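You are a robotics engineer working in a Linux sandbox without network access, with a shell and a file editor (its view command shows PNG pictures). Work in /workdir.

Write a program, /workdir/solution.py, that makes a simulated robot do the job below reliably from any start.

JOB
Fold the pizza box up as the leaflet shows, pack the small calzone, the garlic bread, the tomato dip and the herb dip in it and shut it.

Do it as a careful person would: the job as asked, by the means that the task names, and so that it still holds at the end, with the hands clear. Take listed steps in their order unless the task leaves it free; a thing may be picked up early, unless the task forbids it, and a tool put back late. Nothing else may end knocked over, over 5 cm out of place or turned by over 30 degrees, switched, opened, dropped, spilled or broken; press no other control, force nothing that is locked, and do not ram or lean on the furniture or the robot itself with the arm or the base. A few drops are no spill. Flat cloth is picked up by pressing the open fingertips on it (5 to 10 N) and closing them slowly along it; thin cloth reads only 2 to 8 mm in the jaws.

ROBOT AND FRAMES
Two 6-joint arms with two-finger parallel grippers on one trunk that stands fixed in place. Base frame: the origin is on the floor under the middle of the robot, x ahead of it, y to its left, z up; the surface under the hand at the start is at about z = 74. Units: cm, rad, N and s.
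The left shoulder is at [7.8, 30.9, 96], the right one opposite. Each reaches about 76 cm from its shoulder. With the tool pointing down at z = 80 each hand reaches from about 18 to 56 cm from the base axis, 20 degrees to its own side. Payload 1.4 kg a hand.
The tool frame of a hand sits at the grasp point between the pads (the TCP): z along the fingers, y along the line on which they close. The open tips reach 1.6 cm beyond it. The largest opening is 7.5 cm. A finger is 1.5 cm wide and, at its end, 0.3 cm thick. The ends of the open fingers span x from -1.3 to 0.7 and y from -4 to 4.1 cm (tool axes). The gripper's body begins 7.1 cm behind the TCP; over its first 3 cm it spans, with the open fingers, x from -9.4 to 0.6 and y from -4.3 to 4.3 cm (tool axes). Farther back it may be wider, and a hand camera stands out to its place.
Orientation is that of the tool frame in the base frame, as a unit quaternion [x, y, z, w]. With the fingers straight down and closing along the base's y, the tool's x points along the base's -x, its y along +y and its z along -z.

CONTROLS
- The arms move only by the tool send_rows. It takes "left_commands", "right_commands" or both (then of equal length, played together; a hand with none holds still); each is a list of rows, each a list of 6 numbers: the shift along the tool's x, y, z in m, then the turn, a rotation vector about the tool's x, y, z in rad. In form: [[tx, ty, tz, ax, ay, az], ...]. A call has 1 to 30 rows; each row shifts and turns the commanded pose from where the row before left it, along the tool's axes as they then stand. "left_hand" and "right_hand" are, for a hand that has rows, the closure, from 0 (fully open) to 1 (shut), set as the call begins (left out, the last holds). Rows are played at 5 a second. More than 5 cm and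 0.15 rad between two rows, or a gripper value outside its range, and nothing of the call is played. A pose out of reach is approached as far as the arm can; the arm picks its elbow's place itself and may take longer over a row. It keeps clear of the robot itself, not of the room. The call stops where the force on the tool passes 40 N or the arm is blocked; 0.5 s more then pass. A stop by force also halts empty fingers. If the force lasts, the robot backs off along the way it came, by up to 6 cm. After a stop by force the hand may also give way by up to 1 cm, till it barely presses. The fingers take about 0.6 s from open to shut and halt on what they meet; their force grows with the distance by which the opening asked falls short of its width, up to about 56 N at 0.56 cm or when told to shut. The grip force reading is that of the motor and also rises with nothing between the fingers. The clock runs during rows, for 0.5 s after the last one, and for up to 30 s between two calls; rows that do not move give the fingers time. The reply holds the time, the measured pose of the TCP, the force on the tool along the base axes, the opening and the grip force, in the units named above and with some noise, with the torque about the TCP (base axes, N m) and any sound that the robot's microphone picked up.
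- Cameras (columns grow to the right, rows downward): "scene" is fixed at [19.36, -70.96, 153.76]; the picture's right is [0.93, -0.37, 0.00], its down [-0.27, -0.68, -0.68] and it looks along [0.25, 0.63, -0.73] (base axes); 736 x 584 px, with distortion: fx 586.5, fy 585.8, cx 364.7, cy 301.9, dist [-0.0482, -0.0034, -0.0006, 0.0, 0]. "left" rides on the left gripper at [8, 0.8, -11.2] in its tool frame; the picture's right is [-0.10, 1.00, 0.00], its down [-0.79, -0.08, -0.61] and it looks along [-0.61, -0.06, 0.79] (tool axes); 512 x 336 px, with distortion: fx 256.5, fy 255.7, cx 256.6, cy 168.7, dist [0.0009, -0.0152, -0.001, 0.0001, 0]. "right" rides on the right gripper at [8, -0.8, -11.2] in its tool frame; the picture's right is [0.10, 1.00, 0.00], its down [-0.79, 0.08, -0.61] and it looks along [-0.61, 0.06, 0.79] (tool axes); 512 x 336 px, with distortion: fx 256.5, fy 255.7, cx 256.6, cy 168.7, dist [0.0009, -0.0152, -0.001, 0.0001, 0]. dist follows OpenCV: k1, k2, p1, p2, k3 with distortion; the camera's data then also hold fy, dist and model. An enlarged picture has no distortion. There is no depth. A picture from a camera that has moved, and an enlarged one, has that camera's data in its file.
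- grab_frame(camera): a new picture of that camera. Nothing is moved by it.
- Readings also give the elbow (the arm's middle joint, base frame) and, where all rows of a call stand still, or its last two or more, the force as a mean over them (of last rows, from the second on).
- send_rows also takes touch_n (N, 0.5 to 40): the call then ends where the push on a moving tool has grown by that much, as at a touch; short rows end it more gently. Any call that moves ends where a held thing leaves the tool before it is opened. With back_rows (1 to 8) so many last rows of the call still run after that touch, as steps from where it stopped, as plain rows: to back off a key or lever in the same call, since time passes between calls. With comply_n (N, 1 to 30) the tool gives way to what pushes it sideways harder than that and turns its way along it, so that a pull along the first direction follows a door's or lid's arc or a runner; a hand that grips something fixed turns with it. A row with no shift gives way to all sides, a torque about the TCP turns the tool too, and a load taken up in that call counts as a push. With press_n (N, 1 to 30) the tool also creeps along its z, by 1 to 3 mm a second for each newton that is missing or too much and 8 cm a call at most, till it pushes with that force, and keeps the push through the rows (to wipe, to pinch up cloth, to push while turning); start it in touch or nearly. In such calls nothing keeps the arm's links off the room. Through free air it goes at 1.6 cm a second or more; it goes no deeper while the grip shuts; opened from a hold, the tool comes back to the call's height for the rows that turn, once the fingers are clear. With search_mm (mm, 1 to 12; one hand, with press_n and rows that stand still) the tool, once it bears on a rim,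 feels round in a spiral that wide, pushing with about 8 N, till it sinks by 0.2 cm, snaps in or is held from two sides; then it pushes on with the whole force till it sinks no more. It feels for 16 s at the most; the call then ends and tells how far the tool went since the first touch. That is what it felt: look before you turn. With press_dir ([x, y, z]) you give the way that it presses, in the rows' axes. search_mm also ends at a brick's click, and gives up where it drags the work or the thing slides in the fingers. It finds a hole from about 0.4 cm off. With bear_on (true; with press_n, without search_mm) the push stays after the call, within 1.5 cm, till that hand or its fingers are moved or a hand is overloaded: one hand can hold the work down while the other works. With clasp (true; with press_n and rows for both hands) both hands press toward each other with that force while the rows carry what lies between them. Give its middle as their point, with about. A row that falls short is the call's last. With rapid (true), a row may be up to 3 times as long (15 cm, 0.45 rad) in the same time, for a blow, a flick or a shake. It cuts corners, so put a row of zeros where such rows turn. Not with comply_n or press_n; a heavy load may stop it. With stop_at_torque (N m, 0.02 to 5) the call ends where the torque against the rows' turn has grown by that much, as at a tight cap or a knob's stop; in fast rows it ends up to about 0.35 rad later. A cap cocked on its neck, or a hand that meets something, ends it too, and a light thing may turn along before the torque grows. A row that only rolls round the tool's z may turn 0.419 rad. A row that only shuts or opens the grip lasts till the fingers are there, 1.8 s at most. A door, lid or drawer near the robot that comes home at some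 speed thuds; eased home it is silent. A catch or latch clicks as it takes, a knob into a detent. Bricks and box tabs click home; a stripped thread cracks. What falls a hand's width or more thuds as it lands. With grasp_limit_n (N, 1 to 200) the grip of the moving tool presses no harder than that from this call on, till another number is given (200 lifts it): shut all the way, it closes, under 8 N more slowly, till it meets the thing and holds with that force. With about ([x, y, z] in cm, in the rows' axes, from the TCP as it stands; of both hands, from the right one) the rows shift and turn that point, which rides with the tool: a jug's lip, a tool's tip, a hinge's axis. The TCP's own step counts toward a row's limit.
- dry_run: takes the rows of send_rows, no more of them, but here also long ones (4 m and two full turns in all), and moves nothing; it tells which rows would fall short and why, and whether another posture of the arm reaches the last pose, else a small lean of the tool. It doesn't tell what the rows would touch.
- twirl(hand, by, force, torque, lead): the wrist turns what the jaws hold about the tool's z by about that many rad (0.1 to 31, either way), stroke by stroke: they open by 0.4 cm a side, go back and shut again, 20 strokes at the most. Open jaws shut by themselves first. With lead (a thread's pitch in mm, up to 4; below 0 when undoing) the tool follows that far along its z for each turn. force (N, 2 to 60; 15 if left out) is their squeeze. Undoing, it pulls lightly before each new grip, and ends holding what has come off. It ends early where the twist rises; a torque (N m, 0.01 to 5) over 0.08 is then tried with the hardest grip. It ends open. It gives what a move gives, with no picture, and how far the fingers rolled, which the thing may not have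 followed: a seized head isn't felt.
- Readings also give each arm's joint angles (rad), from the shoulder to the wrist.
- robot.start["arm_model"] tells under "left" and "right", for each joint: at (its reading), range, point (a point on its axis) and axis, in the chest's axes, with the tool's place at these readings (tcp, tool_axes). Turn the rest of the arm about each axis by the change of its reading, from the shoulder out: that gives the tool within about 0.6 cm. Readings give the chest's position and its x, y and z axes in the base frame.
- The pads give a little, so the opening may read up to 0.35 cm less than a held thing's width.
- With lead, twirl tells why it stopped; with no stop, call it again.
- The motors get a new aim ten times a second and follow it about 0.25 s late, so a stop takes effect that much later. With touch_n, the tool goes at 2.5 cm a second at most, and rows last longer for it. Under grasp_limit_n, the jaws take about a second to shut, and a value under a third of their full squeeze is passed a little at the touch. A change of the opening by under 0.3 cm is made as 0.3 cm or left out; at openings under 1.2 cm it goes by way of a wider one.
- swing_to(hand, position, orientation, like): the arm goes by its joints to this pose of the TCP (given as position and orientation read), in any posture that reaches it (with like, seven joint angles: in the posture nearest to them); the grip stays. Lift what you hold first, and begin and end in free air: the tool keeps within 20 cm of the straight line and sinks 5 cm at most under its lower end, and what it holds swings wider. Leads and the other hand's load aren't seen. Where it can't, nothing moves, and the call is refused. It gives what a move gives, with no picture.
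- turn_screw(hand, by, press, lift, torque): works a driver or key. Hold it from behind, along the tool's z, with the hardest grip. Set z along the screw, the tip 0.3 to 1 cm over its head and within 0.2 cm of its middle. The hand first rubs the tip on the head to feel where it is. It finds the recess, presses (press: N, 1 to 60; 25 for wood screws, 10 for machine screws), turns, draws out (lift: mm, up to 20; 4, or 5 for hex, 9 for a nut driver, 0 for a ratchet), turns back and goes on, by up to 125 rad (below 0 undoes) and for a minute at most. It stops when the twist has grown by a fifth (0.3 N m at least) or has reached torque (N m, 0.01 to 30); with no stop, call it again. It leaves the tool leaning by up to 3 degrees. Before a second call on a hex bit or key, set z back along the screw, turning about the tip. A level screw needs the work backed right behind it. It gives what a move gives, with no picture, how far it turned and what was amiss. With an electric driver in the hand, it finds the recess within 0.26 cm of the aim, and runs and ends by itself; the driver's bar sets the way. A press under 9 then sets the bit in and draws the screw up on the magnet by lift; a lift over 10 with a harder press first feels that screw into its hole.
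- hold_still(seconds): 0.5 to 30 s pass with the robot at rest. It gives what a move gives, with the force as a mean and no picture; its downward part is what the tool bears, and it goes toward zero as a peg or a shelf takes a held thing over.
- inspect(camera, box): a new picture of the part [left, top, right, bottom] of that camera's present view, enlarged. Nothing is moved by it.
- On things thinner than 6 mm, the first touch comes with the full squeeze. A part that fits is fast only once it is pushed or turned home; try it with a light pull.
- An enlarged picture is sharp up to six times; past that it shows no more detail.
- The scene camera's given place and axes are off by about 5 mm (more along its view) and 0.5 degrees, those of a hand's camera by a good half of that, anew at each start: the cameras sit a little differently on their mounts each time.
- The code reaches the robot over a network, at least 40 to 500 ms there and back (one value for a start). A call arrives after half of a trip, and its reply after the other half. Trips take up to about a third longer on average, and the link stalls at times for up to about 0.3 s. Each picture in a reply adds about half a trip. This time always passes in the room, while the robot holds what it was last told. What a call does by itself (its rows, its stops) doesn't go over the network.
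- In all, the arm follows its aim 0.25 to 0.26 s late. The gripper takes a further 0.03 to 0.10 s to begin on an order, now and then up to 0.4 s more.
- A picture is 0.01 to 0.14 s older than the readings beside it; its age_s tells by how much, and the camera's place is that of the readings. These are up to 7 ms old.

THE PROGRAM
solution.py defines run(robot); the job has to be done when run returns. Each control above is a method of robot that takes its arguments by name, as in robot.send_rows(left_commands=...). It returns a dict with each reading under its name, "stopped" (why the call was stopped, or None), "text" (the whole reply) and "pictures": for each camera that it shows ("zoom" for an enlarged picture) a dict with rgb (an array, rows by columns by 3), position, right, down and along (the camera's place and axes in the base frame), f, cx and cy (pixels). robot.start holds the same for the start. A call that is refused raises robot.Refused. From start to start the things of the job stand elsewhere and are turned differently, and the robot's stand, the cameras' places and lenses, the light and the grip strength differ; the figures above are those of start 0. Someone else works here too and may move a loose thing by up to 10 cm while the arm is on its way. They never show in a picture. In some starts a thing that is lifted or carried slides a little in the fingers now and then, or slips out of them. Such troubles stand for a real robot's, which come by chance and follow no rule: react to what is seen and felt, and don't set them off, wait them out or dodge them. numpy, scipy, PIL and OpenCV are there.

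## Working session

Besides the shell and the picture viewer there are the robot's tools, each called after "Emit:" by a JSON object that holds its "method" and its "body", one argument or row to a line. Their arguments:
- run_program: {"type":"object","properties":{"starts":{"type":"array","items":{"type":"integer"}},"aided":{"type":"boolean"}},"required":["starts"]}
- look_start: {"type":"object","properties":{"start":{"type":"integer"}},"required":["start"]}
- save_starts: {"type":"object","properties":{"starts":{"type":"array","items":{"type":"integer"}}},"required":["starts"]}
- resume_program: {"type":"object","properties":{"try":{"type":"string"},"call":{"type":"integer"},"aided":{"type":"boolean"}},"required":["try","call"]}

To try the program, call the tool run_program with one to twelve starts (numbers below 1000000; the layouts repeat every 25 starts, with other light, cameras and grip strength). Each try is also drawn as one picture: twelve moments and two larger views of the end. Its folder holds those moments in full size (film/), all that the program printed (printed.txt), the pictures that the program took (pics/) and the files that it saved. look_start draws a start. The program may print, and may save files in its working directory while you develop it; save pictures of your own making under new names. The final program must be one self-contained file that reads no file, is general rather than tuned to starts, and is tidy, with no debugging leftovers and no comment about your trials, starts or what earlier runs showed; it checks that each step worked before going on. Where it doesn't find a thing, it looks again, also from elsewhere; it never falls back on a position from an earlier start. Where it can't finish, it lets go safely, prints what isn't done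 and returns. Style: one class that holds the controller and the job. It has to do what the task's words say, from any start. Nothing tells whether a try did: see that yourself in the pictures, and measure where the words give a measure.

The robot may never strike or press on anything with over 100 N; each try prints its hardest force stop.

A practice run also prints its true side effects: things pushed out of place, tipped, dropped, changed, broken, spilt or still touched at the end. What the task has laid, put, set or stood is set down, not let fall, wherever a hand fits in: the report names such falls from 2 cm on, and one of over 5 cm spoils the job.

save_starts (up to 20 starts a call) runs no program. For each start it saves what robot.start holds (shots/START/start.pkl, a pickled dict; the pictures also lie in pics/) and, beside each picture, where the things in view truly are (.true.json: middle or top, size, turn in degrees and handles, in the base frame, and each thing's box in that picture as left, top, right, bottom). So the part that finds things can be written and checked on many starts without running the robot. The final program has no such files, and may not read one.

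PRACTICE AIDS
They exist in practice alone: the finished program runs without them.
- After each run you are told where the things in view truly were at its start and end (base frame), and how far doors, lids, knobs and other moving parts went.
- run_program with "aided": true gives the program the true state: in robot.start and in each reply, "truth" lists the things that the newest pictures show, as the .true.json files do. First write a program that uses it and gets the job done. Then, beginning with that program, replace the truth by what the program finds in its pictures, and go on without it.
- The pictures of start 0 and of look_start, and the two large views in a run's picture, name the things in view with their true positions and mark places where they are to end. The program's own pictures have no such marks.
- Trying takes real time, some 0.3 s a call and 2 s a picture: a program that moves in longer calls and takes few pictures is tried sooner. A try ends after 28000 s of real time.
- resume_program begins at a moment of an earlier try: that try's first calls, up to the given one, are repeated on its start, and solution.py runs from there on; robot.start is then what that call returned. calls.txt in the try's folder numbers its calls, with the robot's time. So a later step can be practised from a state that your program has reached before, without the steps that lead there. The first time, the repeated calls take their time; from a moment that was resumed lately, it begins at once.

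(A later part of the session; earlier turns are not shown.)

```bash
cd /workdir && cat src/d_looking.py
```

```text
    # ------------------------------------------------------------ looking

    def camera_pose(self, hand, q, given):
        arm = self.arms[hand]
        return true_pose(arm, q) @ arm.mount @ np.linalg.inv(read_pose(arm, q)) @ given

    def view(self, camera, around=None):
        """A new picture, enlarged around some points if these are given."""
        if around is None:
            picture = self.call('grab_frame', camera=camera)['pictures'][camera]
        else:
            pixels, size = project(self.cameras[camera], around), vec(*self.cameras[camera].size[::-1])
            part = np.r_[(pixels.min(0) - 20).clip(0, size - 60), (pixels.max(0) + 20).clip(60, size)]
            picture = self.call('inspect', camera=camera, box=part.astype(int).tolist())['pictures']['zoom']
        view = camera_of(picture)
        view.camera, view.given = camera, view.pose
        if camera in HANDS:
            view.q = self.joints(camera)
            view.pose = self.camera_pose(camera, view.q, view.given)[0]
            view.doubt = np.repeat([.08, .004], 3) * (1 + np.linalg.norm(self.arms[camera].force) / 3)
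        else:
            view.pose = self.scene_flaw @ view.given
            view.doubt = np.repeat([.15, .0005], 3)
        view.tones = tones_of(picture) - self.casts[camera]
        view.open = open_parts(view, [self.body(hand) for hand in HANDS])
        return view

    def state(self):
        return np.r_[self.box[:2, 3], yaw_of(self.box), list(self.folds.values())]

    def corners(self, names=PANELS, box=None, **folds):
        poses = panel_poses(self.box if box is None else box, {**self.folds, **folds})
        return np.vstack([apply(poses[name], PANELS[name].corners) for name in names])

    def vantages(self, hand, targets, distances, count):
        """Rated poses from which the hand's camera faces one of the targets."""
        def draw():
            pose = turn(UP, self.random.uniform(0, 360)) @ finger_pose(0, *self.random.uniform((-45, -40), (45, 50)))
            sighted = apply(pose, EYE + self.random.uniform(*distances) * SIGHT)
            return option([shift(targets[self.random.integers(len(targets))] - sighted) @ pose], OPEN)

        solids = [(pose, half + 2) for pose, half in self.solids(['unseen things'])] + self.solids()
        other, ways = self.body(OTHER[hand]), []
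        for _ in range(12):
            if len(ways) < count:
                ways += [way for way in self.rate(hand, [draw() for _ in range(150)], solids)
                         if way.cost < .3 and crowding(way.body, other) < 0]
        for way in ways:
            way.view = SimpleNamespace(**vars(self.cameras[hand]))
            way.view.pose = way.poses[0] @ self.arms[hand].camera
            way.view.open = open_parts(way.view, [way.body, other])
        if not ways:
            raise RuntimeError('the %s hand finds no place to look from' % hand)
        return ways

    def overview(self, turns):
        """Pictures of the table from both hands, turned inward by some angles, and from the scene camera."""
        views = []
        for inward in turns:
            for hand in HANDS:
                rest = shift(0, 0, 8) @ self.rest_pose(hand)
                self.travel(hand, turn(UP, -inward * np.sign(rest[1, 3]), rest[:3, 3]) @ rest, OPEN)
            views += [self.view(camera) for camera in self.cameras]
        return views

    def survey(self):
        """Finds the flat blank and the leaflet, with the cameras as the robot reckons them."""
        self.things = {'leaflet': block(on_table(0, 0), (55, -80, 0), (99, 80, 30)),
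                       'unseen things': block(on_table(0, 0), (0, -99, 0), (99, 99, 4))}
        views = []
        for turns in ((-35, 25), (-5, 50)):
            views += self.overview(turns)
            for camera in self.cameras:
                own = [view for view in views if view.camera == camera]
                tones = np.vstack([from_above(view, GRID[50:90, 40:-40]).reshape(-1, 3) for view in own])
                tones = tones[tones[:, 0] > np.nanmedian(tones[:, 0]) - .3]
                cast = np.float32(np.percentile(tones, 20, axis=0) * (0, 1, 1) - GREY)
                self.casts[camera] += cast
                for view in own:
                    view.tones -= cast
                    view.doubt = np.repeat([1, .045] if camera in HANDS else [.6, .009], 3)
            blank = find_blank(views)
            for view, step in zip(views, blank.cameras):
                view.pose, view.doubt = nudge(view.pose, step), view.doubt / 4
            leaflet = find_leaflet(views)
            if blank.match > .55 and leaflet.match > .4:
                break
        else:
            raise RuntimeError('the flat box and its leaflet are not found')
        self.box = on_table(*blank.state[:3])
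        self.things['leaflet'] = block(on_table(*leaflet.state) @ LEAFLET_LEAN, (-.3, -21.5, -10), (18, 21.5, 30))
        return views

    def telling_poses(self, hand, count):
        """Poses from which pictures of the blank tell most about the arm's flaws."""
        arm = self.arms[hand]
        ways = self.vantages(hand, apply(self.box, np.outer(range(-12, 33, 4), EY)), (22, 38), 70)
        q, cameras = np.vstack([way.q for way in ways]), []
        for shares in np.eye(len(FLAWS) + 1, len(FLAWS)):
            set_flaws(arm, shares)
            cameras.append(true_pose(arm, q) @ arm.mount @ arm.camera)
        gains = []
        for way, slopes in zip(ways, np.stack([difference(cameras[-1], c) for c in cameras[:-1]], -1)):
            edges = in_sight(way.view, box_edges(self.state(), way.view.pose[:3, 3]))
            firmness = edges.camera_slopes.T * edges.weight * edges.bare @ edges.camera_slopes + np.eye(6) / 99
            gains.append(slopes.T @ np.linalg.solve(4 * np.linalg.inv(firmness) + PLAY, slopes))
        known, chosen = np.eye(len(FLAWS)), []
        for _ in range(count):
            k = np.argmax(np.linalg.slogdet(known + gains)[1] - [way.cost / 4 for way in ways])
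            known = known + gains.pop(k)
            chosen.append(ways.pop(k))
        return chosen

    def fit_flaws(self, views):
        """Fits the flaws of both arms and the place of the blank to pictures from the hands."""
        shares = np.zeros(2 * len(FLAWS))
        for doubt in (1, .6, .6):
            state, measured = self.state(), {hand: [] for hand in HANDS}
            for view in views:
                view.pose = self.camera_pose(view.camera, view.q, view.given)[0]
                view.doubt = doubt * np.repeat([1.3, .05], 3)
                fit = align([view], box_edges, state, np.full(len(state), .001), 60)
                if fit.match > .55:
                    weights = np.linalg.inv(np.linalg.cholesky(fit.variance[-6:, -6:] + PLAY))
                    seen = np.linalg.inv(self.box) @ nudge(view.pose, fit.cameras[0])
                    measured[view.camera].append((view.q, view.given, seen, weights))
            if min(map(len, measured.values())) < 8:
                return False

            def misses(guess):
                rows = []
                for hand, own in zip(HANDS, np.split(guess[3:], 2)):
                    set_flaws(self.arms[hand], own)
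                    q, given, seen, weights = map(np.array, zip(*measured[hand]))
                    miss = difference(self.camera_pose(hand, q, given), on_table(*guess[:3]) @ seen)
                    rows.extend(np.einsum('nij,nj->ni', weights, miss))
                return np.concatenate(rows + [guess[3:]])

            best = least_squares(misses, np.r_[state[:3], shares], loss='soft_l1', f_scale=2, ftol=1e-3).x
            left_over = misses(best)[:-len(shares)].reshape(-1, 6)
            self.box, shares = on_table(*best[:3]), best[3:]
            self.P('flaws', best[:3], np.linalg.norm(shares).round(1), np.linalg.norm(left_over, axis=1).round().astype(int))
        return np.mean(np.linalg.norm(left_over, axis=1) < 5) > .85

    def calibrate(self):
        """Learns from pictures of the flat blank where the hands and the cameras really are."""
        for _ in range(2):
            views = self.survey()
            for hand in HANDS:
                ways = self.telling_poses(hand, 10)
                while ways:
                    ways.sort(key=lambda way: -abs(way.q - self.arms[hand].goal).max())
                    with contextlib.suppress(RuntimeError):
                        self.travel(hand, ways.pop().poses[0])
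                        views.append(self.view(hand))
                self.rest(hand)
            if self.fit_flaws([view for view in views if view.camera in HANDS]):
                break
        else:
            raise RuntimeError('the pictures of the flat box do not agree')
        scene = self.view('scene', self.corners())
        scene.doubt = np.repeat([.9, .012], 3)
        fit = align([scene], box_edges, self.state(), np.full(len(self.state()), .001), 60)
        self.scene_flaw = nudge(scene.pose, fit.cameras[0]) @ np.linalg.inv(scene.given)
        self.P('scene', fit.match, fit.cameras[0] * (1, 1, 1, 57, 57, 57))
        self.rear_hand, self.front_hand = self.near, self.far = HANDS if self.box[1, 1] > 0 else HANDS[::-1]
        self.bare_table, self.table_edge = find_table([view for view in views if view.camera in HANDS])

    def look(self, hand, *names):
        """Takes a free hand over the box, and measures where that stands and how it is folded."""
        wanted = np.r_[[True] * 3, np.isin(CREASES, names)]
        spread = np.r_[np.r_[.3, .3, 1, np.full(len(CREASES), 9)][wanted], np.repeat([.08, .004], 3)]

        def merit(way):
            edges = in_sight(way.view, box_edges(self.state(), way.view.pose[:3, 3]))
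            slopes = np.c_[edges.slopes[:, wanted], edges.camera_slopes] * spread
            firmness = slopes.T * edges.weight * (.1 + .3 * edges.bare) @ slopes + np.eye(len(spread))
            left = np.diag(np.linalg.inv(firmness))[:-6]
            return -np.log(left).sum() - way.cost / 2 - abs(way.q - self.arms[hand].goal).max()

        views = []
        for searches, enough in ((1, .56), (15, .5), (80, .45)):
            with contextlib.suppress(RuntimeError):
                ways = self.vantages(hand, [self.corners(names or ['base']).mean(0)], (22 + len(views), 34 + len(views)), 25)
                self.travel(hand, max(ways, key=merit).poses[0], OPEN)
            views = views or [self.view(OTHER[hand]), self.view('scene', self.corners())]
            views.append(self.view(hand))
            fit = track_box(views, self.state(), names, searches)
            self.tracked(fit, names)
            if fit.match > enough:
                self.box = on_table(*fit.state[:3])
                for name, angle in zip(CREASES, fit.state[3:]):
                    if name in names or self.folds[name]:
                        self.folds[name] = angle
                return
        raise RuntimeError('the box does not look as it should')

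    def set_place(self, name, pose):
        size = {**ITEMS, 'board': BOARD}[name].size
        self.places[name], self.things[name] = pose, block(pose, size * (-.5, -.5, 0), size * (.5, .5, 1))

    def side_of(self, name):
        return HANDS[int(self.places[name][1, 3] < 0)]

    def search(self, names, turns=(-35,)):
        """Finds roughly where items lie, anywhere on the table."""
        views = self.overview(turns)
        for name in names:
            _, *place = find_item(views, ITEMS[name], table_grid((self.table_edge, -70), (80, 70), .3))
            self.set_place(name, on_table(*place))
        return views

    def locate(self, name, hand):
        """Finds an item exactly, from close above it."""
        for turns in ((-45, 0), (-20, 30), ()):
            around = self.places[name][:3, 3]
            way = min(self.vantages(hand, [around], (24, 34), 30),
                      key=lambda way: way.cost / 2 + 8 * unit(around - way.view.pose[:3, 3])[2])
            self.travel(hand, way.poses[0], OPEN)
            place = self.spot(name, self.view(hand))
            if place is not None:
                return self.set_place(name, place)
            if turns:
                self.search([name], turns)
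        raise RuntimeError('the %s is not found' % name)

    def spot(self, name, view):
        """Where a picture shows an item near its last place: in the box, on the board or on the table."""
        around = self.places[name][:2, 3]
        grid = table_grid(around - 16, around + 16, .16)
        _, *place = find_item([view], ITEMS[name], grid + .5 * UP)
        ring = apply(on_table(*place), oval(*ITEMS[name].size[:2] + 3))
        floor = float(merged(brownness(from_above(view, ring[None]))[0]) > .45)
        if abs(apply(np.linalg.inv(self.box), ring.mean(0))).max() < 10:
            floor = CARD
        score, *place = find_item([view], ITEMS[name], grid + floor * UP)
        self.P('spot', name, '%.2f' % score, vec(*place), floor)
        return shift(0, 0, floor) @ on_table(*place) if score > .4 else None

    def find_things(self):
        views = self.search(ITEMS)
        for name in ITEMS:
            self.locate(name, self.side_of(name))
        between = (self.places['calzone'] + self.places['garlic bread'])[:2, 3] / 2
        views.append(self.view(self.side_of('garlic bread')))
        _, *place = find_item(views, BOARD, table_grid(between - 18, between + 18, .4))
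        self.set_place('board', on_table(*place))
        self.things.pop('unseen things', None)
```

```bash
cd /workdir && cat src/e_ways.py
```

```text
    # ------------------------------------------------------------ ways of holding and folding

    def hinge(self, name):
        """The frame of a panel's crease, in the frame of the box."""
        return panel_poses(np.eye(4), self.folds)[PANELS[name].parent] @ PANELS[name].hinge

    def tipped(self, name, angle):
        """The move, in the frame of the box, that lifts a panel over the base's opposite edge."""
        hinge = PANELS[name].hinge
        move = turn(hinge[:3, 0], -angle, 10 * hinge[:3, 1])
        lowest = self.corners(box=move)[:, 2].min() - self.corners(box=np.eye(4))[:, 2].min()
        return shift(0, 0, max(0, -lowest)) @ move

    def best_aloft(self, name, options):
        """The rear hand's best option, where the front hand tips the box to lift a panel for it."""
        way = self.best(self.rear_hand, options, PANELS)
        tips = [self.tipped(name, angle) for angle in np.linspace(0, way.lift, 11)]
        way.moves = self.box @ tips @ np.linalg.inv(self.box)
        holding = option(way.moves[::10] @ self.goal(self.front_hand))
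        way.cost += self.best(self.front_hand, [holding], PANELS, alone=True, frame=np.eye(4)).cost
        return way

    @staticmethod
    def press_options(points, height=CARD, width=OPEN, yaws=range(0, 360, 30), most=36):
        """Both fingertips set down on the card."""
        return [option([shift(x, y, height + z + .55 * abs(sin(lean))) @ turn(UP, yaw) @ finger_pose(0, lean=lean)
                        for z in (3, 0)], width, (lean / most) ** 2)
                for (x, y), yaw, lean in itertools.product(points, yaws, np.linspace(-most, most, 7))]

    def raise_options(self):
        """One finger takes the front end of the blank up by its edge, and the hand closes on it."""
        hinge, length, gap = self.hinge('front'), 10.22, 5.0
        options = []
        for along, lean, last, roll in itertools.product((-1.5, 1.5), range(-40, 41, 10), (0, 10), (0, 180)):
            low = .55 * abs(sin(lean)) * UP
            outside = vec(along, -length - .6, 0) + low
            way = [outside + 5 * UP, outside] + [polar(along, a, length) + low for a in (0, 14, 27, 40, 62)]
            poses = [finger_pose(p, 15, lean, roll, gap) for p in way]
            poses += [finger_pose(polar(along, 75, 7), 12, lean, roll, gap),
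                      finger_pose(polar(along, 90 - last, 3), last, lean, roll, gap - 2),
                      finger_pose(polar(along, 90 - last, 3), last, lean, roll)]
            options.append(option(hinge @ poses, gap, lean ** 2 / 300 + (10 - last) / 10, angle=90 - last))
        return options

    def handle_way(self, height, thickness, angle=90, outward=0):
        """The front hand takes the front wall by its faces, with the fingertips leaning outward."""
        hinge, liked = self.hinge('front') @ shift(0, thickness / 2, 0), -outward * np.sign(self.box[0, 0])
        options = [option([hinge @ finger_pose(polar(0, angle, z), 90 - angle, lean, roll) for z in (7.5, height)],
                          3.0, (lean - liked) ** 2 / 200)
                   for lean, roll in itertools.product(range(-20, 21, 10), (0, 180))]
        return self.best(self.front_hand, options, FRONT)

    def side_way(self, name):
        """With the blank tipped, a flat side is taken by its faces and turned up."""
        hinge, length, angle = self.hinge(name), PANELS[name].length, self.folds[name]
        lift = 20 if self.near in name else 40
        edge = apply(np.linalg.inv(hinge) @ self.tipped(name, lift) @ hinge, polar(0, angle, length))
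        options = []
        for along, tilt, lean, roll in itertools.product((-5, 0, 5), range(10, 41, 10), range(-45, 46, 15), (0, 180)):
            askew = 90 - tilt - angle - lift
            if -10 < askew < 49:
                around = finger_pose(edge + along * EX, tilt, lean, roll, 2.6 * sin(askew) / cos(askew))
                around = shift(0, 3 * sin(tilt), -3 * cos(tilt)) @ around
                held = finger_pose(polar(along, 90 - tilt, length - 2.6), tilt, lean, roll)
                away = shift(0, 0, -4.5 / cos(lean))
                way = [around @ away, around, held, turn(EX, 10 - tilt) @ held, held @ away]
                options.append(option(hinge @ way, 4.0, (askew / 35) ** 2 + (lean / 40) ** 2, lift=lift))
        return self.best_aloft(name, options)

    def flatten_way(self):
        """Shut fingers lay the front down again."""
        hinge = self.hinge('front')
        way = ((80, 12), (68, 8.3), (45, 8.3), (22, 8.3), (1, 8.3))
        options = [option([hinge @ finger_pose(polar(along, a, r), tilt * (1 - a / 80), lean, roll) for a, r in way],
                          cost=(tilt ** 2 + lean ** 2) / 2000)
                   for along, tilt, lean, roll in itertools.product(
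                       (-6, 0, 6), (0, 18), (-20, 0, 20), (0, 180, -30, 30, 150, 210))]
        return self.best(self.front_hand, options, FRONT[:3], alone=True)

    def overbend_way(self, name):
        """A side that stands half up is taken by its faces and turned to its crease's end."""
        hinge = self.hinge(name)
        edge = polar(0, self.folds[name], PANELS[name].length)
        options = []
        for along, lean, roll in itertools.product(vec(0, 3, 6) * hinge[1, 0], range(-40, 41, 10), (0, 180)):
            around = finger_pose(vec(along, .7 * edge[1], 1.2), 0, lean, roll)
            held = finger_pose(vec(along, 0, 2), 0, lean, roll)
            turned = [turn(EX, 90 - a) @ held for a in (90, 118, 146, 118, 90)]
            way = [shift(0, 0, 5) @ around, around, *turned, shift(0, 0, 5) @ held]
            options.append(option(hinge @ way, 1.0, (lean / 40) ** 2 + along ** 2 / 200))
        return self.best(self.rear_hand, options, [n for n in PANELS if rides_on(n, name)], alone=True)

    def ear_way(self, name):
        """One finger keeps the front wall down, the other sweeps the ear beside it into the box."""
        x, y, _ = self.hinge(name)[:3, 3]
        frame, away = shift(x, y, 0) @ turn(UP, 90 * np.sign(x)), -np.sign(x)
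        options = []
        for tilt, lean, roll in itertools.product((0, -8, -16), range(-40, 41, 10), (0, 180)):
            overhang = max(0, 47 * (away * cos(roll) < 0) - away * lean)
            if overhang < 20:
                lead, low = .55 + 4 * sin(overhang), CARD + .55 * abs(sin(lean))
                way = [((3.3, -2.3, z), OPEN) for z in (6, 0)] + [((3.3, 1.7, 0), 3.5)]
                way += [((3.3 * cos(a), 3.3 * sin(a), .8), OPEN) for a in (40, 65, 90, 115, 136, 90)]
                way += [((1.2, 3.3, 6), OPEN)]
                poses = [finger_pose(vec(away * (x + lead), y, z + low - width * sin(tilt)), tilt, lean, roll, width)
                         for (x, y, z), width in way]
                options.append(option(frame @ poses, OPEN, (tilt ** 2 + overhang ** 2 / 2) / 200 + lean ** 2 / 2000))
        return self.best(self.front_hand, options, (name, *FRONT[:3]))

    def sweep_options(self, name, angle, heights):
        """Shut fingers lie against the outside of an ear that is folded by an angle."""
        face = self.hinge(name) @ turn(EX, -angle)
        normal, (x, z, radius) = face[:3, 2], FINGER_BALLS.T
        options = []
        for pose in UPRIGHT_FINGERS:
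            middles = apply(pose, np.c_[x, .8 * radius * np.sign(pose[:3, 1] @ normal), z])
            ahead = np.where(middles[:, 2] < 5.2, middles @ normal + radius, 0)
            k = ahead.argmax()
            if ahead[k] < 1.7:
                place = apply(face, (0, -3.7, -CARD / 2)) - radius[k] * normal - middles[k]
                options.append(option([shift(*place[:2], z) @ pose for z in heights],
                                      cost=ahead[k] ** 2 / 3 + 2 + 2 * pose[2, 2]))
        return options

    def sweep_way(self, name, end, alone=False):
        """Shut fingers sweep a back ear into the box."""
        front, stages = self.arms[self.front_hand], []
        other, solids = balls(front, front.parked if alone else front.goal, front.width), self.solids([name])
        for angle in np.linspace(self.folds[name] - 25, end, 6):
            options = self.sweep_options(name, angle, (0, 5) if len(stages) < 2 else (0,))
            stages.append(self.rate(self.rear_hand, options, solids, self.box)[:40])
            for way in stages[-1]:
                way.cost += tightness_cost(crowding(way.body, other))
        cost, poses = self.best_chain(stages)
        if cost > 9:
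            raise RuntimeError('no hand can get at the ' + name)
        return option(poses, cost=cost, hand=self.rear_hand)

    def roll_options(self, table):
        """One finger rolls the inner wall over the ears while the other backs the front wall."""
        hinge = self.hinge('front')
        return [option([hinge @ finger_pose(vec(along, y, z), tilt, lean, roll, -width)
                        for y, z, tilt, width, _, _ in table], table[0][3], lean ** 2 / 300)
                for along, lean, roll in itertools.product((-1.5, 0, 1.5), range(-30, 31, 10), (0, 180))]

    def lift_way(self):
        """With the box tipped, the flat lid is taken by its flap and raised."""
        options = []
        for lift, askew, bent in itertools.product((18, 26), (15, 30), (0, -20)):
            way = ((lift, -5, 0, askew), (0, 30, 6, 10), (0, 52, 15, bent / 2), (0, 75, 25, bent), (0, 40, 6, 0))
            frames = [self.tipped('flap', t) @ flap_crease(b, l) @ turn(EX, 90 - f) for t, b, l, f in way]
            for along, lean, roll in itertools.product((-4, 0, 4), range(-30, 31, 15), (0, 180)):
                poses = frames @ finger_pose(vec(along, 0, .8), 0, lean, roll)
                around, away = poses[0] @ shift(0, -2 * sin(askew) * cos(roll), 0), shift(0, 0, -5.5 / cos(lean))
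                options.append(option([around @ away, around, *poses[1:], poses[-1] @ away], 4.0,
                                      (askew / 35) ** 2 + (lean / 40) ** 2 - bent / 100, lift=lift))
        return self.best_aloft('flap', options)

    def wing_way(self, name):
        """A wing is taken from the flap's end and twisted in by the wrist."""
        options = []
        for lift, lean in itertools.product((0, 6, 12, 18, 24), (90, 75, 60)):
            hinge = self.tipped('flap', lift) @ self.hinge(name)
            side = np.sign(hinge[0, 3])
            held, away = finger_pose(vec(3 * side, 0, 2.3), 0, side * lean, 90 + 90 * side), shift(0, 0, -5.5)
            turned = [turn(EX, 90 - a) @ held for a in (*np.linspace(self.folds[name], 152, 4), 90)]
            options.append(option(hinge @ [turned[0] @ away, *turned, turned[-1] @ away], 1.0,
                                  abs(75 - lean) / 100 + lift / 15, lift=lift))
        return self.best_aloft('flap', options)

    def flap_way(self):
        """The flap is taken by its faces and bent in, and the lid is left standing off the table."""
        back, lid, flap = (self.folds[name] for name in LID[:3])
        options = []
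        for askew, low in itertools.product((0, 20), (0, 10, 20)):
            way = ((back, lid, flap + askew), ((back + low) / 2, 0, 60), (low, 0, 112), (low + 10, 0, 65),
                   (40, 4, 60), (25, 2, 60))
            frames = [flap_crease(b, l) @ turn(EX, 90 - f) for b, l, f in way]
            for along, lean, roll in itertools.product((-3, 0, 3), range(-30, 31, 15), (0, 180)):
                poses = frames @ finger_pose(vec(along, 0, 1.7), 0, lean, roll)
                around, away = poses[0] @ shift(0, -2.5 * sin(askew) * cos(roll), 0), shift(0, 0, -4.5 / cos(lean))
                options.append(option([around @ away, around, *poses[1:], poses[-1] @ away], 4.0,
                                      (askew / 35) ** 2 + (lean / 40) ** 2 + (20 - low) / 100))
        return self.best(self.rear_hand, options, PANELS)

    def swing_way(self):
        """Shut fingers go under the lid and swing it over; then they open astride its crease."""
        edge = self.hinge('flap')[:3, 3]
        under = max(edge[2] - 4.5, 2.5) - edge[2]
        way = [(edge + (0, y, under), 60, 0) for y in (3, -3.5)]
        way += [(apply(flap_crease(back, lid), (0, y, -.3)), tilt, width) for back, lid, y, tilt, width, _ in SWING]
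        options = [option([finger_pose(p, -tilt, lean, roll, width) for p, tilt, width in way], cost=lean ** 2 / 1000)
                   for lean, roll in itertools.product(range(-30, 31, 10), (0, 180))]
        return self.best(self.rear_hand, options, LID, alone=True)

    def cradle_way(self):
        """One finger lies on the lid, the other bends the flap in, and both lead it down."""
        options, flap = [], self.folds['flap']
        for lean, roll in itertools.product(range(-20, 21, 10), (0, 180)):
            poses, widths = [], []
            for lid, bent in ((66, flap), (66, (flap + 110) / 2), (66, 112), (73, 112), (80, 112)):
                outer, upper = apply(flap_crease(88, lid), [polar(0, bent - 3, 2.6), (0, 3.6, -CARD / 2)])
                _, y, z = upper - outer
                widths.append(np.hypot(y, z))
                poses.append(finger_pose(outer, np.degrees(np.arctan2(z, y)), lean, roll, widths[-1]))
            options.append(option([poses[0] @ shift(0, 0, -6), *poses], 5.0, lean ** 2 / 200, widths=widths))
        return self.best(self.front_hand, options, [*PANELS, *ITEMS], alone=True)

    # ------------------------------------------------------------ ways of moving the food

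    @staticmethod
    def grasp_options(item):
        """The hand comes down around an item: a dip is taken by its middle, the domed food by its foot."""
        round_ = len(item.yaws) == 1
        grips = itertools.product([0], range(0, 180, 15)) if round_ else itertools.product(
            (-3, -1.5, 0, 1.5, 3), range(-20, 21, 10))
        options = []
        for (along, yaw), tilt, lean, roll in itertools.product(grips, item.tilts, range(-52, 53, 4), (0, 180)):
            pose = turn(UP, yaw) @ finger_pose(0, tilt, lean, roll)
            if round_:
                depth = np.interp(abs(lean), (40, 48), (1.3, .5))
                pose = shift(0, 0, 2.4) @ pose @ shift(depth * .6 - .3, 0, depth)
            else:
                pose = shift(along, 0, .55 * abs(sin(lean)) + OPEN / 2 * abs(sin(tilt))) @ pose
            cost = along ** 2 / 2 + (tilt / 8) ** 2 + (lean / 25) ** 2 + (0 if round_ else yaw ** 2 / 100)
            options.append(option([shift(0, 0, 5) @ pose, pose], OPEN, cost))
        return options

    def setting_way(self, name, hand, grasp, target):
        """The hand sets an item down that it has taken at the pose grasp; it may land a little askew."""
        item, options = ITEMS[name], []
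        for yaw, lean, tilt in itertools.product(
                range(0, 360, 15 if len(item.yaws) == 1 else 180), range(-24, 25, 6), (-6, 0, 6)):
            askew = spin(np.radians((tilt, lean, 0)), (-.5, 0, .3))
            pose = target @ turn(UP, yaw) @ np.linalg.inv(self.places[name]) @ grasp @ askew
            cost = (lean / 12) ** 2 + (tilt / 5) ** 2 + np.square(difference(grasp, pose)[3:]).sum() / 2
            options.append(option([shift(0, 0, 5) @ pose, pose], item.size[1] + 1.2, cost))
        return self.best(hand, options, [name], frame=np.eye(4))

    def carrying_way(self, name, hand, grasp, end):
        """The lowest way on which the hand takes an item from the pose grasp to above the pose end."""
        arm, size, shares = self.arms[hand], ITEMS[name].size, np.linspace(0, 1, 25)
        yaw, options = yaw_of(end @ np.linalg.inv(grasp)), []
        step = difference(grasp, turn(UP, -yaw, end[:3, 3]) @ end)
        for around in (yaw, yaw - 360 * np.sign(yaw)):
            straight = [nudge(nudge(grasp, step * share), np.radians(np.r_[0, 0, 0, around * share * UP]))
                        for share in shares]
            for bow, height, rising in itertools.product(
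                    range(-21, 22, 7), (2, 5, 7.5, 10, 14, 18, 22), (0, .2, .4, .6)):
                heights = np.interp(shares, (rising - .2, rising, .61, 1), (2, height, height, min(height, 7.5)))
                poses = np.array(straight)
                poses[:, :3, 3] += np.c_[bow * np.sin(np.pi * shares), heights] @ [unit(np.cross(UP, step[:3])), UP]
                options.append(option(poses, size[1], heights.mean() / 3 + abs(bow) / 20))
        a, b, _ = size / 2 - 1.5
        middles = list(itertools.product((-a, 0, a), (-b, b), [1.5]))
        arm.load = np.c_[apply(np.linalg.inv(grasp) @ self.places[name], middles), np.full(6, 1.5)]
        try:
            return self.best(hand, options, [name], frame=np.eye(4))
        finally:
            arm.load = arm.load[:0]

    def moving_way(self, name, hand, target):
        """The best grasp of an item from which there are ways to carry it and to set it down."""
        for way in self.rate(hand, self.grasp_options(ITEMS[name]), self.solids([name]), self.places[name])[:60]:
            with contextlib.suppress(RuntimeError):
                way.setting = self.setting_way(name, hand, way.poses[1], target)
                way.carrying = self.carrying_way(name, hand, way.poses[1], way.setting.poses[1])
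                self.P('carry', name, '%.1f %.1f %.1f' % (way.cost, way.setting.cost, way.carrying.cost), way.carrying.poses[::6, 2, 3] - TABLE)
                return way
        raise RuntimeError('no hand can get at the ' + name)
```

```bash
cd /workdir && sed -n 1,345p src/f_steps.py
```

```text
    # ------------------------------------------------------------ holding and sliding the box

    def press(self, way, newtons=22):
        self.travel(way.hand, way.poses[0], way.width)
        self.follow(way.hand, way.poses[1], pace=.7)
        self.push(way.hand, -newtons * UP)

    def lift_off(self, hand):
        self.push(hand, 0)
        self.follow(hand, shift(0, 0, 3) @ self.goal(hand))

    def hold_down(self, *plans):
        """The rear hand presses on the base where it leaves the front hand room for all its plans."""
        for _ in range(3):
            if self.arms[self.rear_hand].force.any():
                return
            box, points = self.box, itertools.product((-3, 0, 3), (0, 4))
            holds = self.rate(self.rear_hand, self.press_options(points), self.solids(), box)[:120]
            works = [self.rate(self.front_hand, options, self.solids(FRONT), box) for options in plans]
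            least, chosen = 25, None
            for hold in holds:
                if hold.cost < least:
                    cost = hold.cost + sum(self.best_beside(ways, hold.body)[0] for ways in works)
                    least, chosen = (cost, hold) if cost < least else (least, chosen)
            if chosen is None:
                break
            self.P('hold %.1f' % least)
            self.rest(self.front_hand)
            self.press(chosen)
            self.look(self.front_hand)
            if np.linalg.norm(difference(box, self.box)) > 2.5:
                self.lift_off(self.rear_hand)
        raise RuntimeError('the hands cannot get at the front wall')

    def take(self, hand, squeeze=200):
        """Shuts the hand on a panel."""
        if self.pinch(hand, squeeze) < .1:
            raise RuntimeError('the fingers have missed the card')

    def hold_front(self, height=1.5):
        """The front hand takes the box by its rolled wall."""
        if self.holder is None:
            way = self.handle_way(height, .7)
            self.travel(way.hand, way.poses[0], way.width)
            self.settle(way.hand, .3)
            self.follow(way.hand, way.poses[1])
            self.settle(way.hand)
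            self.take(way.hand)
            self.holder, self.held_at = way.hand, way.poses[1]

    def let_go(self, rise, width=OPEN):
        hand, self.holder = self.holder, None
        self.release(hand, width)
        self.back_off(hand, rise)

    def room_at(self, place, aloft):
        """How much room the box has at a place, among the things and on the table."""
        box = on_table(*place)
        poses = panel_poses(box, self.folds)
        rim = np.vstack([apply(poses[name], strewn(panel.corners, 1.5)[0]) for name, panel in PANELS.items()])
        rooms = [block_distance(solid, rim).min() - 1.5 for solid in [*self.things.values(), *ROBOT_BODY]]
        return min(*rooms, rim[:, 0].min() - (20 if aloft else 14),
                   self.corners(['base'], box)[:, 0].min() - self.table_edge)

    def best_place(self, liked, plans, aloft):
        """A place near the liked one (x, y, yaw) to which the box can slide and where the plans work."""
        arm, here = self.arms[self.holder], self.state()[:3]
        box, goal, grasp = self.box, arm.goal, np.linalg.inv(self.box) @ self.pose(self.holder)
        if self.front_hand == 'left':
            liked = liked[0], -liked[1], np.sign(here[2]) * 180 - liked[2]
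        steps, squeezed = vec(1.5, 2.5, 4), min(0, self.room_at(here, False)) - .5

        @functools.cache
        def cost(offset):
            place = liked + steps * offset
            if self.room_at(place, aloft) < 0 or any(
                    self.room_at(between, False) < squeezed for between in np.linspace(here, place, 6)[1:-1]):
                return np.inf
            try:
                self.box = on_table(*place)
                held = self.best(self.holder, [option([grasp])], PANELS, alone=True)
                arm.goal = held.q[0]
                return held.cost + sum(plan().cost for plan in plans) + np.square(offset).sum() / 15
            except RuntimeError:
                return np.inf
            finally:
                self.box, arm.goal = box, goal

        offsets = sorted(itertools.product(range(-4, 9, 2), range(-8, 7, 2), range(-8, 7, 2)), key=np.linalg.norm)
        best = next((offset for offset in offsets if cost(offset) < np.inf), None)
        if best is None:
            raise RuntimeError('there is no place for the box where the hands can work on it')
        while True:
            better = min((tuple(best + step) for step in np.vstack([np.eye(3), -np.eye(3)])), key=cost)
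            if cost(better) > cost(best) - .1:
                self.P('place', liked + steps * best, 'cost %.1f' % cost(best), cost.cache_info().currsize)
                return on_table(*liked + steps * best)
            best = better

    def bring(self, liked, *plans, aloft=False):
        """The holding hand slides the box to where the plans work; returns the way of the first."""
        hand, target = self.holder, self.best_place(liked, plans, aloft)
        for _ in range(2):
            if np.linalg.norm(difference(self.box, target) * np.repeat([1, 30], 3)) > 1.5:
                self.rest(OTHER[hand])
                self.held_at = target @ np.linalg.inv(self.box) @ self.goal(hand)
                self.follow(hand, self.held_at, 0, pace=1)
                self.settle(hand, .3)
                self.box = target
                self.look(OTHER[hand])
        return plans[0]()

    def take_aloft(self, way):
        """The holding hand tips the box, and the other closes on a panel."""
        box, moves = self.box, way.moves
        if way.lift:
            self.rest(way.hand)
            self.together({self.holder: moves @ self.held_at})
            self.settle(self.holder, .3)
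        try:
            self.box = moves[-1] @ box
            self.travel(way.hand, way.poses[0], OPEN)
        finally:
            self.box = box
        self.settle(way.hand, .5)
        self.follow(way.hand, way.poses[1])
        self.settle(way.hand, .3)
        self.note('around', way.hand, pic=True)
        self.take(way.hand)

    def until(self, least):
        """Counts the attempts while a crease is folded less than it should be."""
        for attempt in range(5):
            short = [name for name, angle in least.items() if self.folds[name] < angle - attempt]
            if not short:
                return
            if attempt < 4:
                yield attempt
        raise RuntimeError('the %s does not stay folded' % short[0])

    # ------------------------------------------------------------ folding the tray

    def raise_front(self):
        """Takes the front end of the blank up, and ends with the front hand shut on it."""
        hand = self.front_hand
        self.hold_down(self.raise_options())
        for _ in range(4):
            way, inward = self.best(hand, self.raise_options(), FRONT), self.box[:3, 1]
            over, planted, at_edge = way.poses[:3]
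            if self.folds['front'] < 5:
                self.travel(hand, over, way.width)
                self.follow(hand, shift(0, 0, .9) @ planted)
                self.settle(hand)
                for loosening in (True, False):
                    self.follow(hand, planted, -3 * UP, pace=.3)
                    self.follow(hand, at_edge, 5 * inward - 3 * UP, pace=.15)
                    self.note('edge', hand)
                    if loosening:
                        self.follow(hand, [shift(0, 0, z) @ at_edge for z in (1.6, .6)], 5 * inward, pace=.5)
                        self.follow(hand, shift(0, 0, .6) @ planted, 0, pace=.3)
            else:
                self.travel(hand, shift(-1.5 * inward) @ over, way.width)
                self.follow(hand, shift(.5 * UP - 1.5 * inward) @ planted)
                self.settle(hand)
                self.follow(hand, shift(.5 * UP + .5 * inward) @ at_edge, 5 * inward, pace=.5)
            self.follow(hand, way.poses[3:6], 5 * inward, pace=.8)
            self.follow(hand, way.poses[6:-1], 2 * inward)
            self.note('upright', hand, pic=True)
            if self.pinch(hand) > .1:
                self.follow(hand, way.poses[-1], 0)
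                self.folds['front'], self.holder, self.held_at = way.angle, hand, way.poses[-1]
                return
            self.look(hand, 'front')
        raise RuntimeError('the front wall does not come up')

    def lean_outward(self):
        """Takes a new hold on the front wall, from which the blank can be tipped away from the robot."""
        self.rest(self.rear_hand)
        way = self.handle_way(3, 0, 80, 20)
        self.release(way.hand, 1.3)
        self.follow(way.hand, way.poses[1])
        self.settle(way.hand, .3)
        self.take(way.hand)
        self.held_at = way.poses[1]
        self.look(self.rear_hand)

    def start_sides(self):
        """Flat sides cannot be picked up, so the blank is tipped by its front wall to crease them."""
        for side in (self.far, self.near):
            name = side + ' side'
            for _ in self.until({name: 32}):
                if self.holder is None:
                    self.raise_front()
                    self.lift_off(self.rear_hand)
                    self.look(self.rear_hand, 'front')
                if side == self.near:
                    self.lean_outward()
                way = self.bring((39, -9, 10), lambda: self.side_way(name), aloft=True)
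                self.take_aloft(way)
                moves = way.moves
                askew = difference(moves[-1] @ way.poses[2], way.poses[1])
                along = [nudge(move @ way.poses[2], askew * share ** 4)
                         for move, share in zip(moves, np.linspace(0, 1, len(moves)))]
                self.together({self.holder: moves[::-1] @ self.held_at, way.hand: along[::-1]})
                self.follow(way.hand, way.poses[3])
                self.call('hold_still', seconds=2)
                self.follow(way.hand, way.poses[2])
                self.release(way.hand)
                self.follow(way.hand, way.poses[4])
                self.push(self.holder, -10 * UP)
                self.push(self.holder, 0)
                self.folds.update({name: 43, side + ' front ear': -10})
                self.look(way.hand, name)

    def lay_front_down(self):
        hand = self.front_hand
        if self.holder == hand:
            self.bring((39, -9, 10), lambda: self.overbend_way(self.near + ' side'), self.flatten_way)
            self.rest(self.rear_hand)
            self.let_go(9)
            self.folds['front'] = 45
            self.look(hand, 'front')
        for _ in range(3):
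            if self.folds['front'] < 22:
                return
            way = self.flatten_way()
            self.rest(self.rear_hand)
            self.travel(hand, way.poses[0], 0)
            self.follow(hand, way.poses[1:], pace=1.2)
            self.push(hand, -8 * UP)
            self.lift_off(hand)
            self.folds['front'] = 14
            self.look(hand, 'front')
        raise RuntimeError('the front wall does not lie down')

    def raise_side(self, side):
        """Bends a side over till it stays upright, and holds it while its front ear is folded in."""
        name, ear, hand = side + ' side', side + ' front ear', self.rear_hand
        for _ in self.until({name: 74, ear: 60}):
            self.lay_front_down()
            self.rest(self.front_hand)
            way = self.overbend_way(name)
            self.travel(hand, way.poses[0], OPEN)
            self.follow(hand, way.poses[1])
            self.settle(hand, .3)
            self.take(hand)
            if self.folds[name] < 78:
                self.follow(hand, way.poses[2:5 if self.folds[ear] < 30 else 4], -3 * UP)
                self.call('hold_still', seconds=15)
                self.note('over', hand, pic=True)
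                self.follow(hand, way.poses[5], 0)
                self.folds[side + ' back ear'] -= 5
            self.follow(hand, way.poses[6])
            self.folds[name], self.holder, self.held_at = 90, hand, way.poses[6]
            self.look(self.front_hand, name)
            if self.folds[ear] < 60:
                ahead = {self.near: lambda: self.overbend_way(self.far + ' side'),
                         self.far: lambda: self.sweep_way(self.near + ' back ear', 115, alone=True)}
                self.fold_front_ear(self.bring((39, -3, 21), lambda: self.ear_way(ear), ahead[side]))
                self.folds[ear] = 78
            self.let_go(5, 4)
            self.rest(hand)
            self.look(self.front_hand, name, ear)

    def fold_front_ear(self, way):
        hand = way.hand
        self.push(self.holder, -8 * UP)
        self.travel(hand, way.poses[0], OPEN)
        self.follow(hand, shift(1.5 * UP) @ way.poses[1])
        self.settle(hand, .3)
        self.follow(hand, way.poses[1], -8 * UP, pace=.7)
        self.follow(hand, way.poses[2], width=3.5, pace=3)
        self.follow(hand, way.poses[3:-2], 0, OPEN, pace=1.2)
        self.settle(hand, .4)
        self.call('hold_still', seconds=2)
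        self.note('ear', hand, pic=True)
        self.follow(hand, way.poses[-2:])

    def sweep(self, name, way, seconds):
        hand = way.hand
        self.travel(hand, shift(5 * UP) @ way.poses[0], 0)
        self.follow(hand, way.poses[:-1])
        self.follow(hand, way.poses[-1], pace=.7)
        self.settle(hand, .2)
        self.call('hold_still', seconds=seconds)
        self.note('swept', hand, pic=True)
        self.follow(hand, [*way.poses[-2:0:-1], shift(5 * UP) @ way.poses[1]])

    def raise_sides(self):
        for side in (self.near, self.far):
            self.raise_side(side)

    def fold_back_ears(self):
        hand, names = self.front_hand, ('left back ear', 'right back ear')
        for _ in self.until(dict.fromkeys(names, 40)):
            self.rest(self.rear_hand)
            self.press(self.best(hand, self.press_options([(0, -5)], width=0)), 15)
            self.look(self.rear_hand)
            for name in names:
                if self.folds[name] < 40:
                    self.sweep(name, self.sweep_way(name, 115), 1)
                    self.folds[name] = 60
            self.look(self.rear_hand, *names)
            self.lift_off(hand)

    def stroke(self, table):
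        """Leads the front hand through a table of places, openings and forces at the front wall."""
        way = self.best(self.front_hand, self.roll_options(table), FRONT)
        self.travel(way.hand, way.poses[0], way.width)
        forces = np.array([self.box[:3, :3] @ (0, y, z) for *_, y, z in table])
        for width, rows in itertools.groupby(range(1, len(table)), lambda k: table[k][3]):
            rows = list(rows)
            self.follow(way.hand, way.poses[rows], forces[rows], width, pace=1)
        width = self.pinch(way.hand, rows=6)
        self.note('stroke', way.hand, pic=True)
        return width

    def seat_tabs(self):
        """With the rolled wall between the fingers, draws its inner side down till the tabs click."""
        hand = self.front_hand
        for _ in range(6):
            self.release(hand, 1.5)
            self.follow(hand, shift(0, 0, TABLE + 2.2 - apply(self.goal(hand), TIP * UP)[2]) @ self.goal(hand))
            self.settle(hand, .4)
            width = self.pinch(hand, 8, rows=8)
            self.note('held %.1f N' % self.reading[hand + '_finger_force'], hand, pic=True)
            if width > 1.15:
                self.pinch(hand, rows=6)
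                continue
            for newtons in (12, 20, 26, 32):
                if self.clicks < 2:
                    self.push(hand, -newtons * UP)
            self.note('seat', hand, pic=True)
            if self.clicks >= 2:
                self.folds.update({name: 90 for name in (*FRONT, 'left side', 'right side')})
                return

    def roll_front(self):
        """Raises the front wall, rolls the inner wall over the ears and seats its tabs."""
        hand = self.front_hand
        for _ in range(7):
            if self.clicks >= 2:
                return
            self.hold_down(self.raise_options(), *map(self.roll_options, (HOOK, TUCK, RETUCK)))
```

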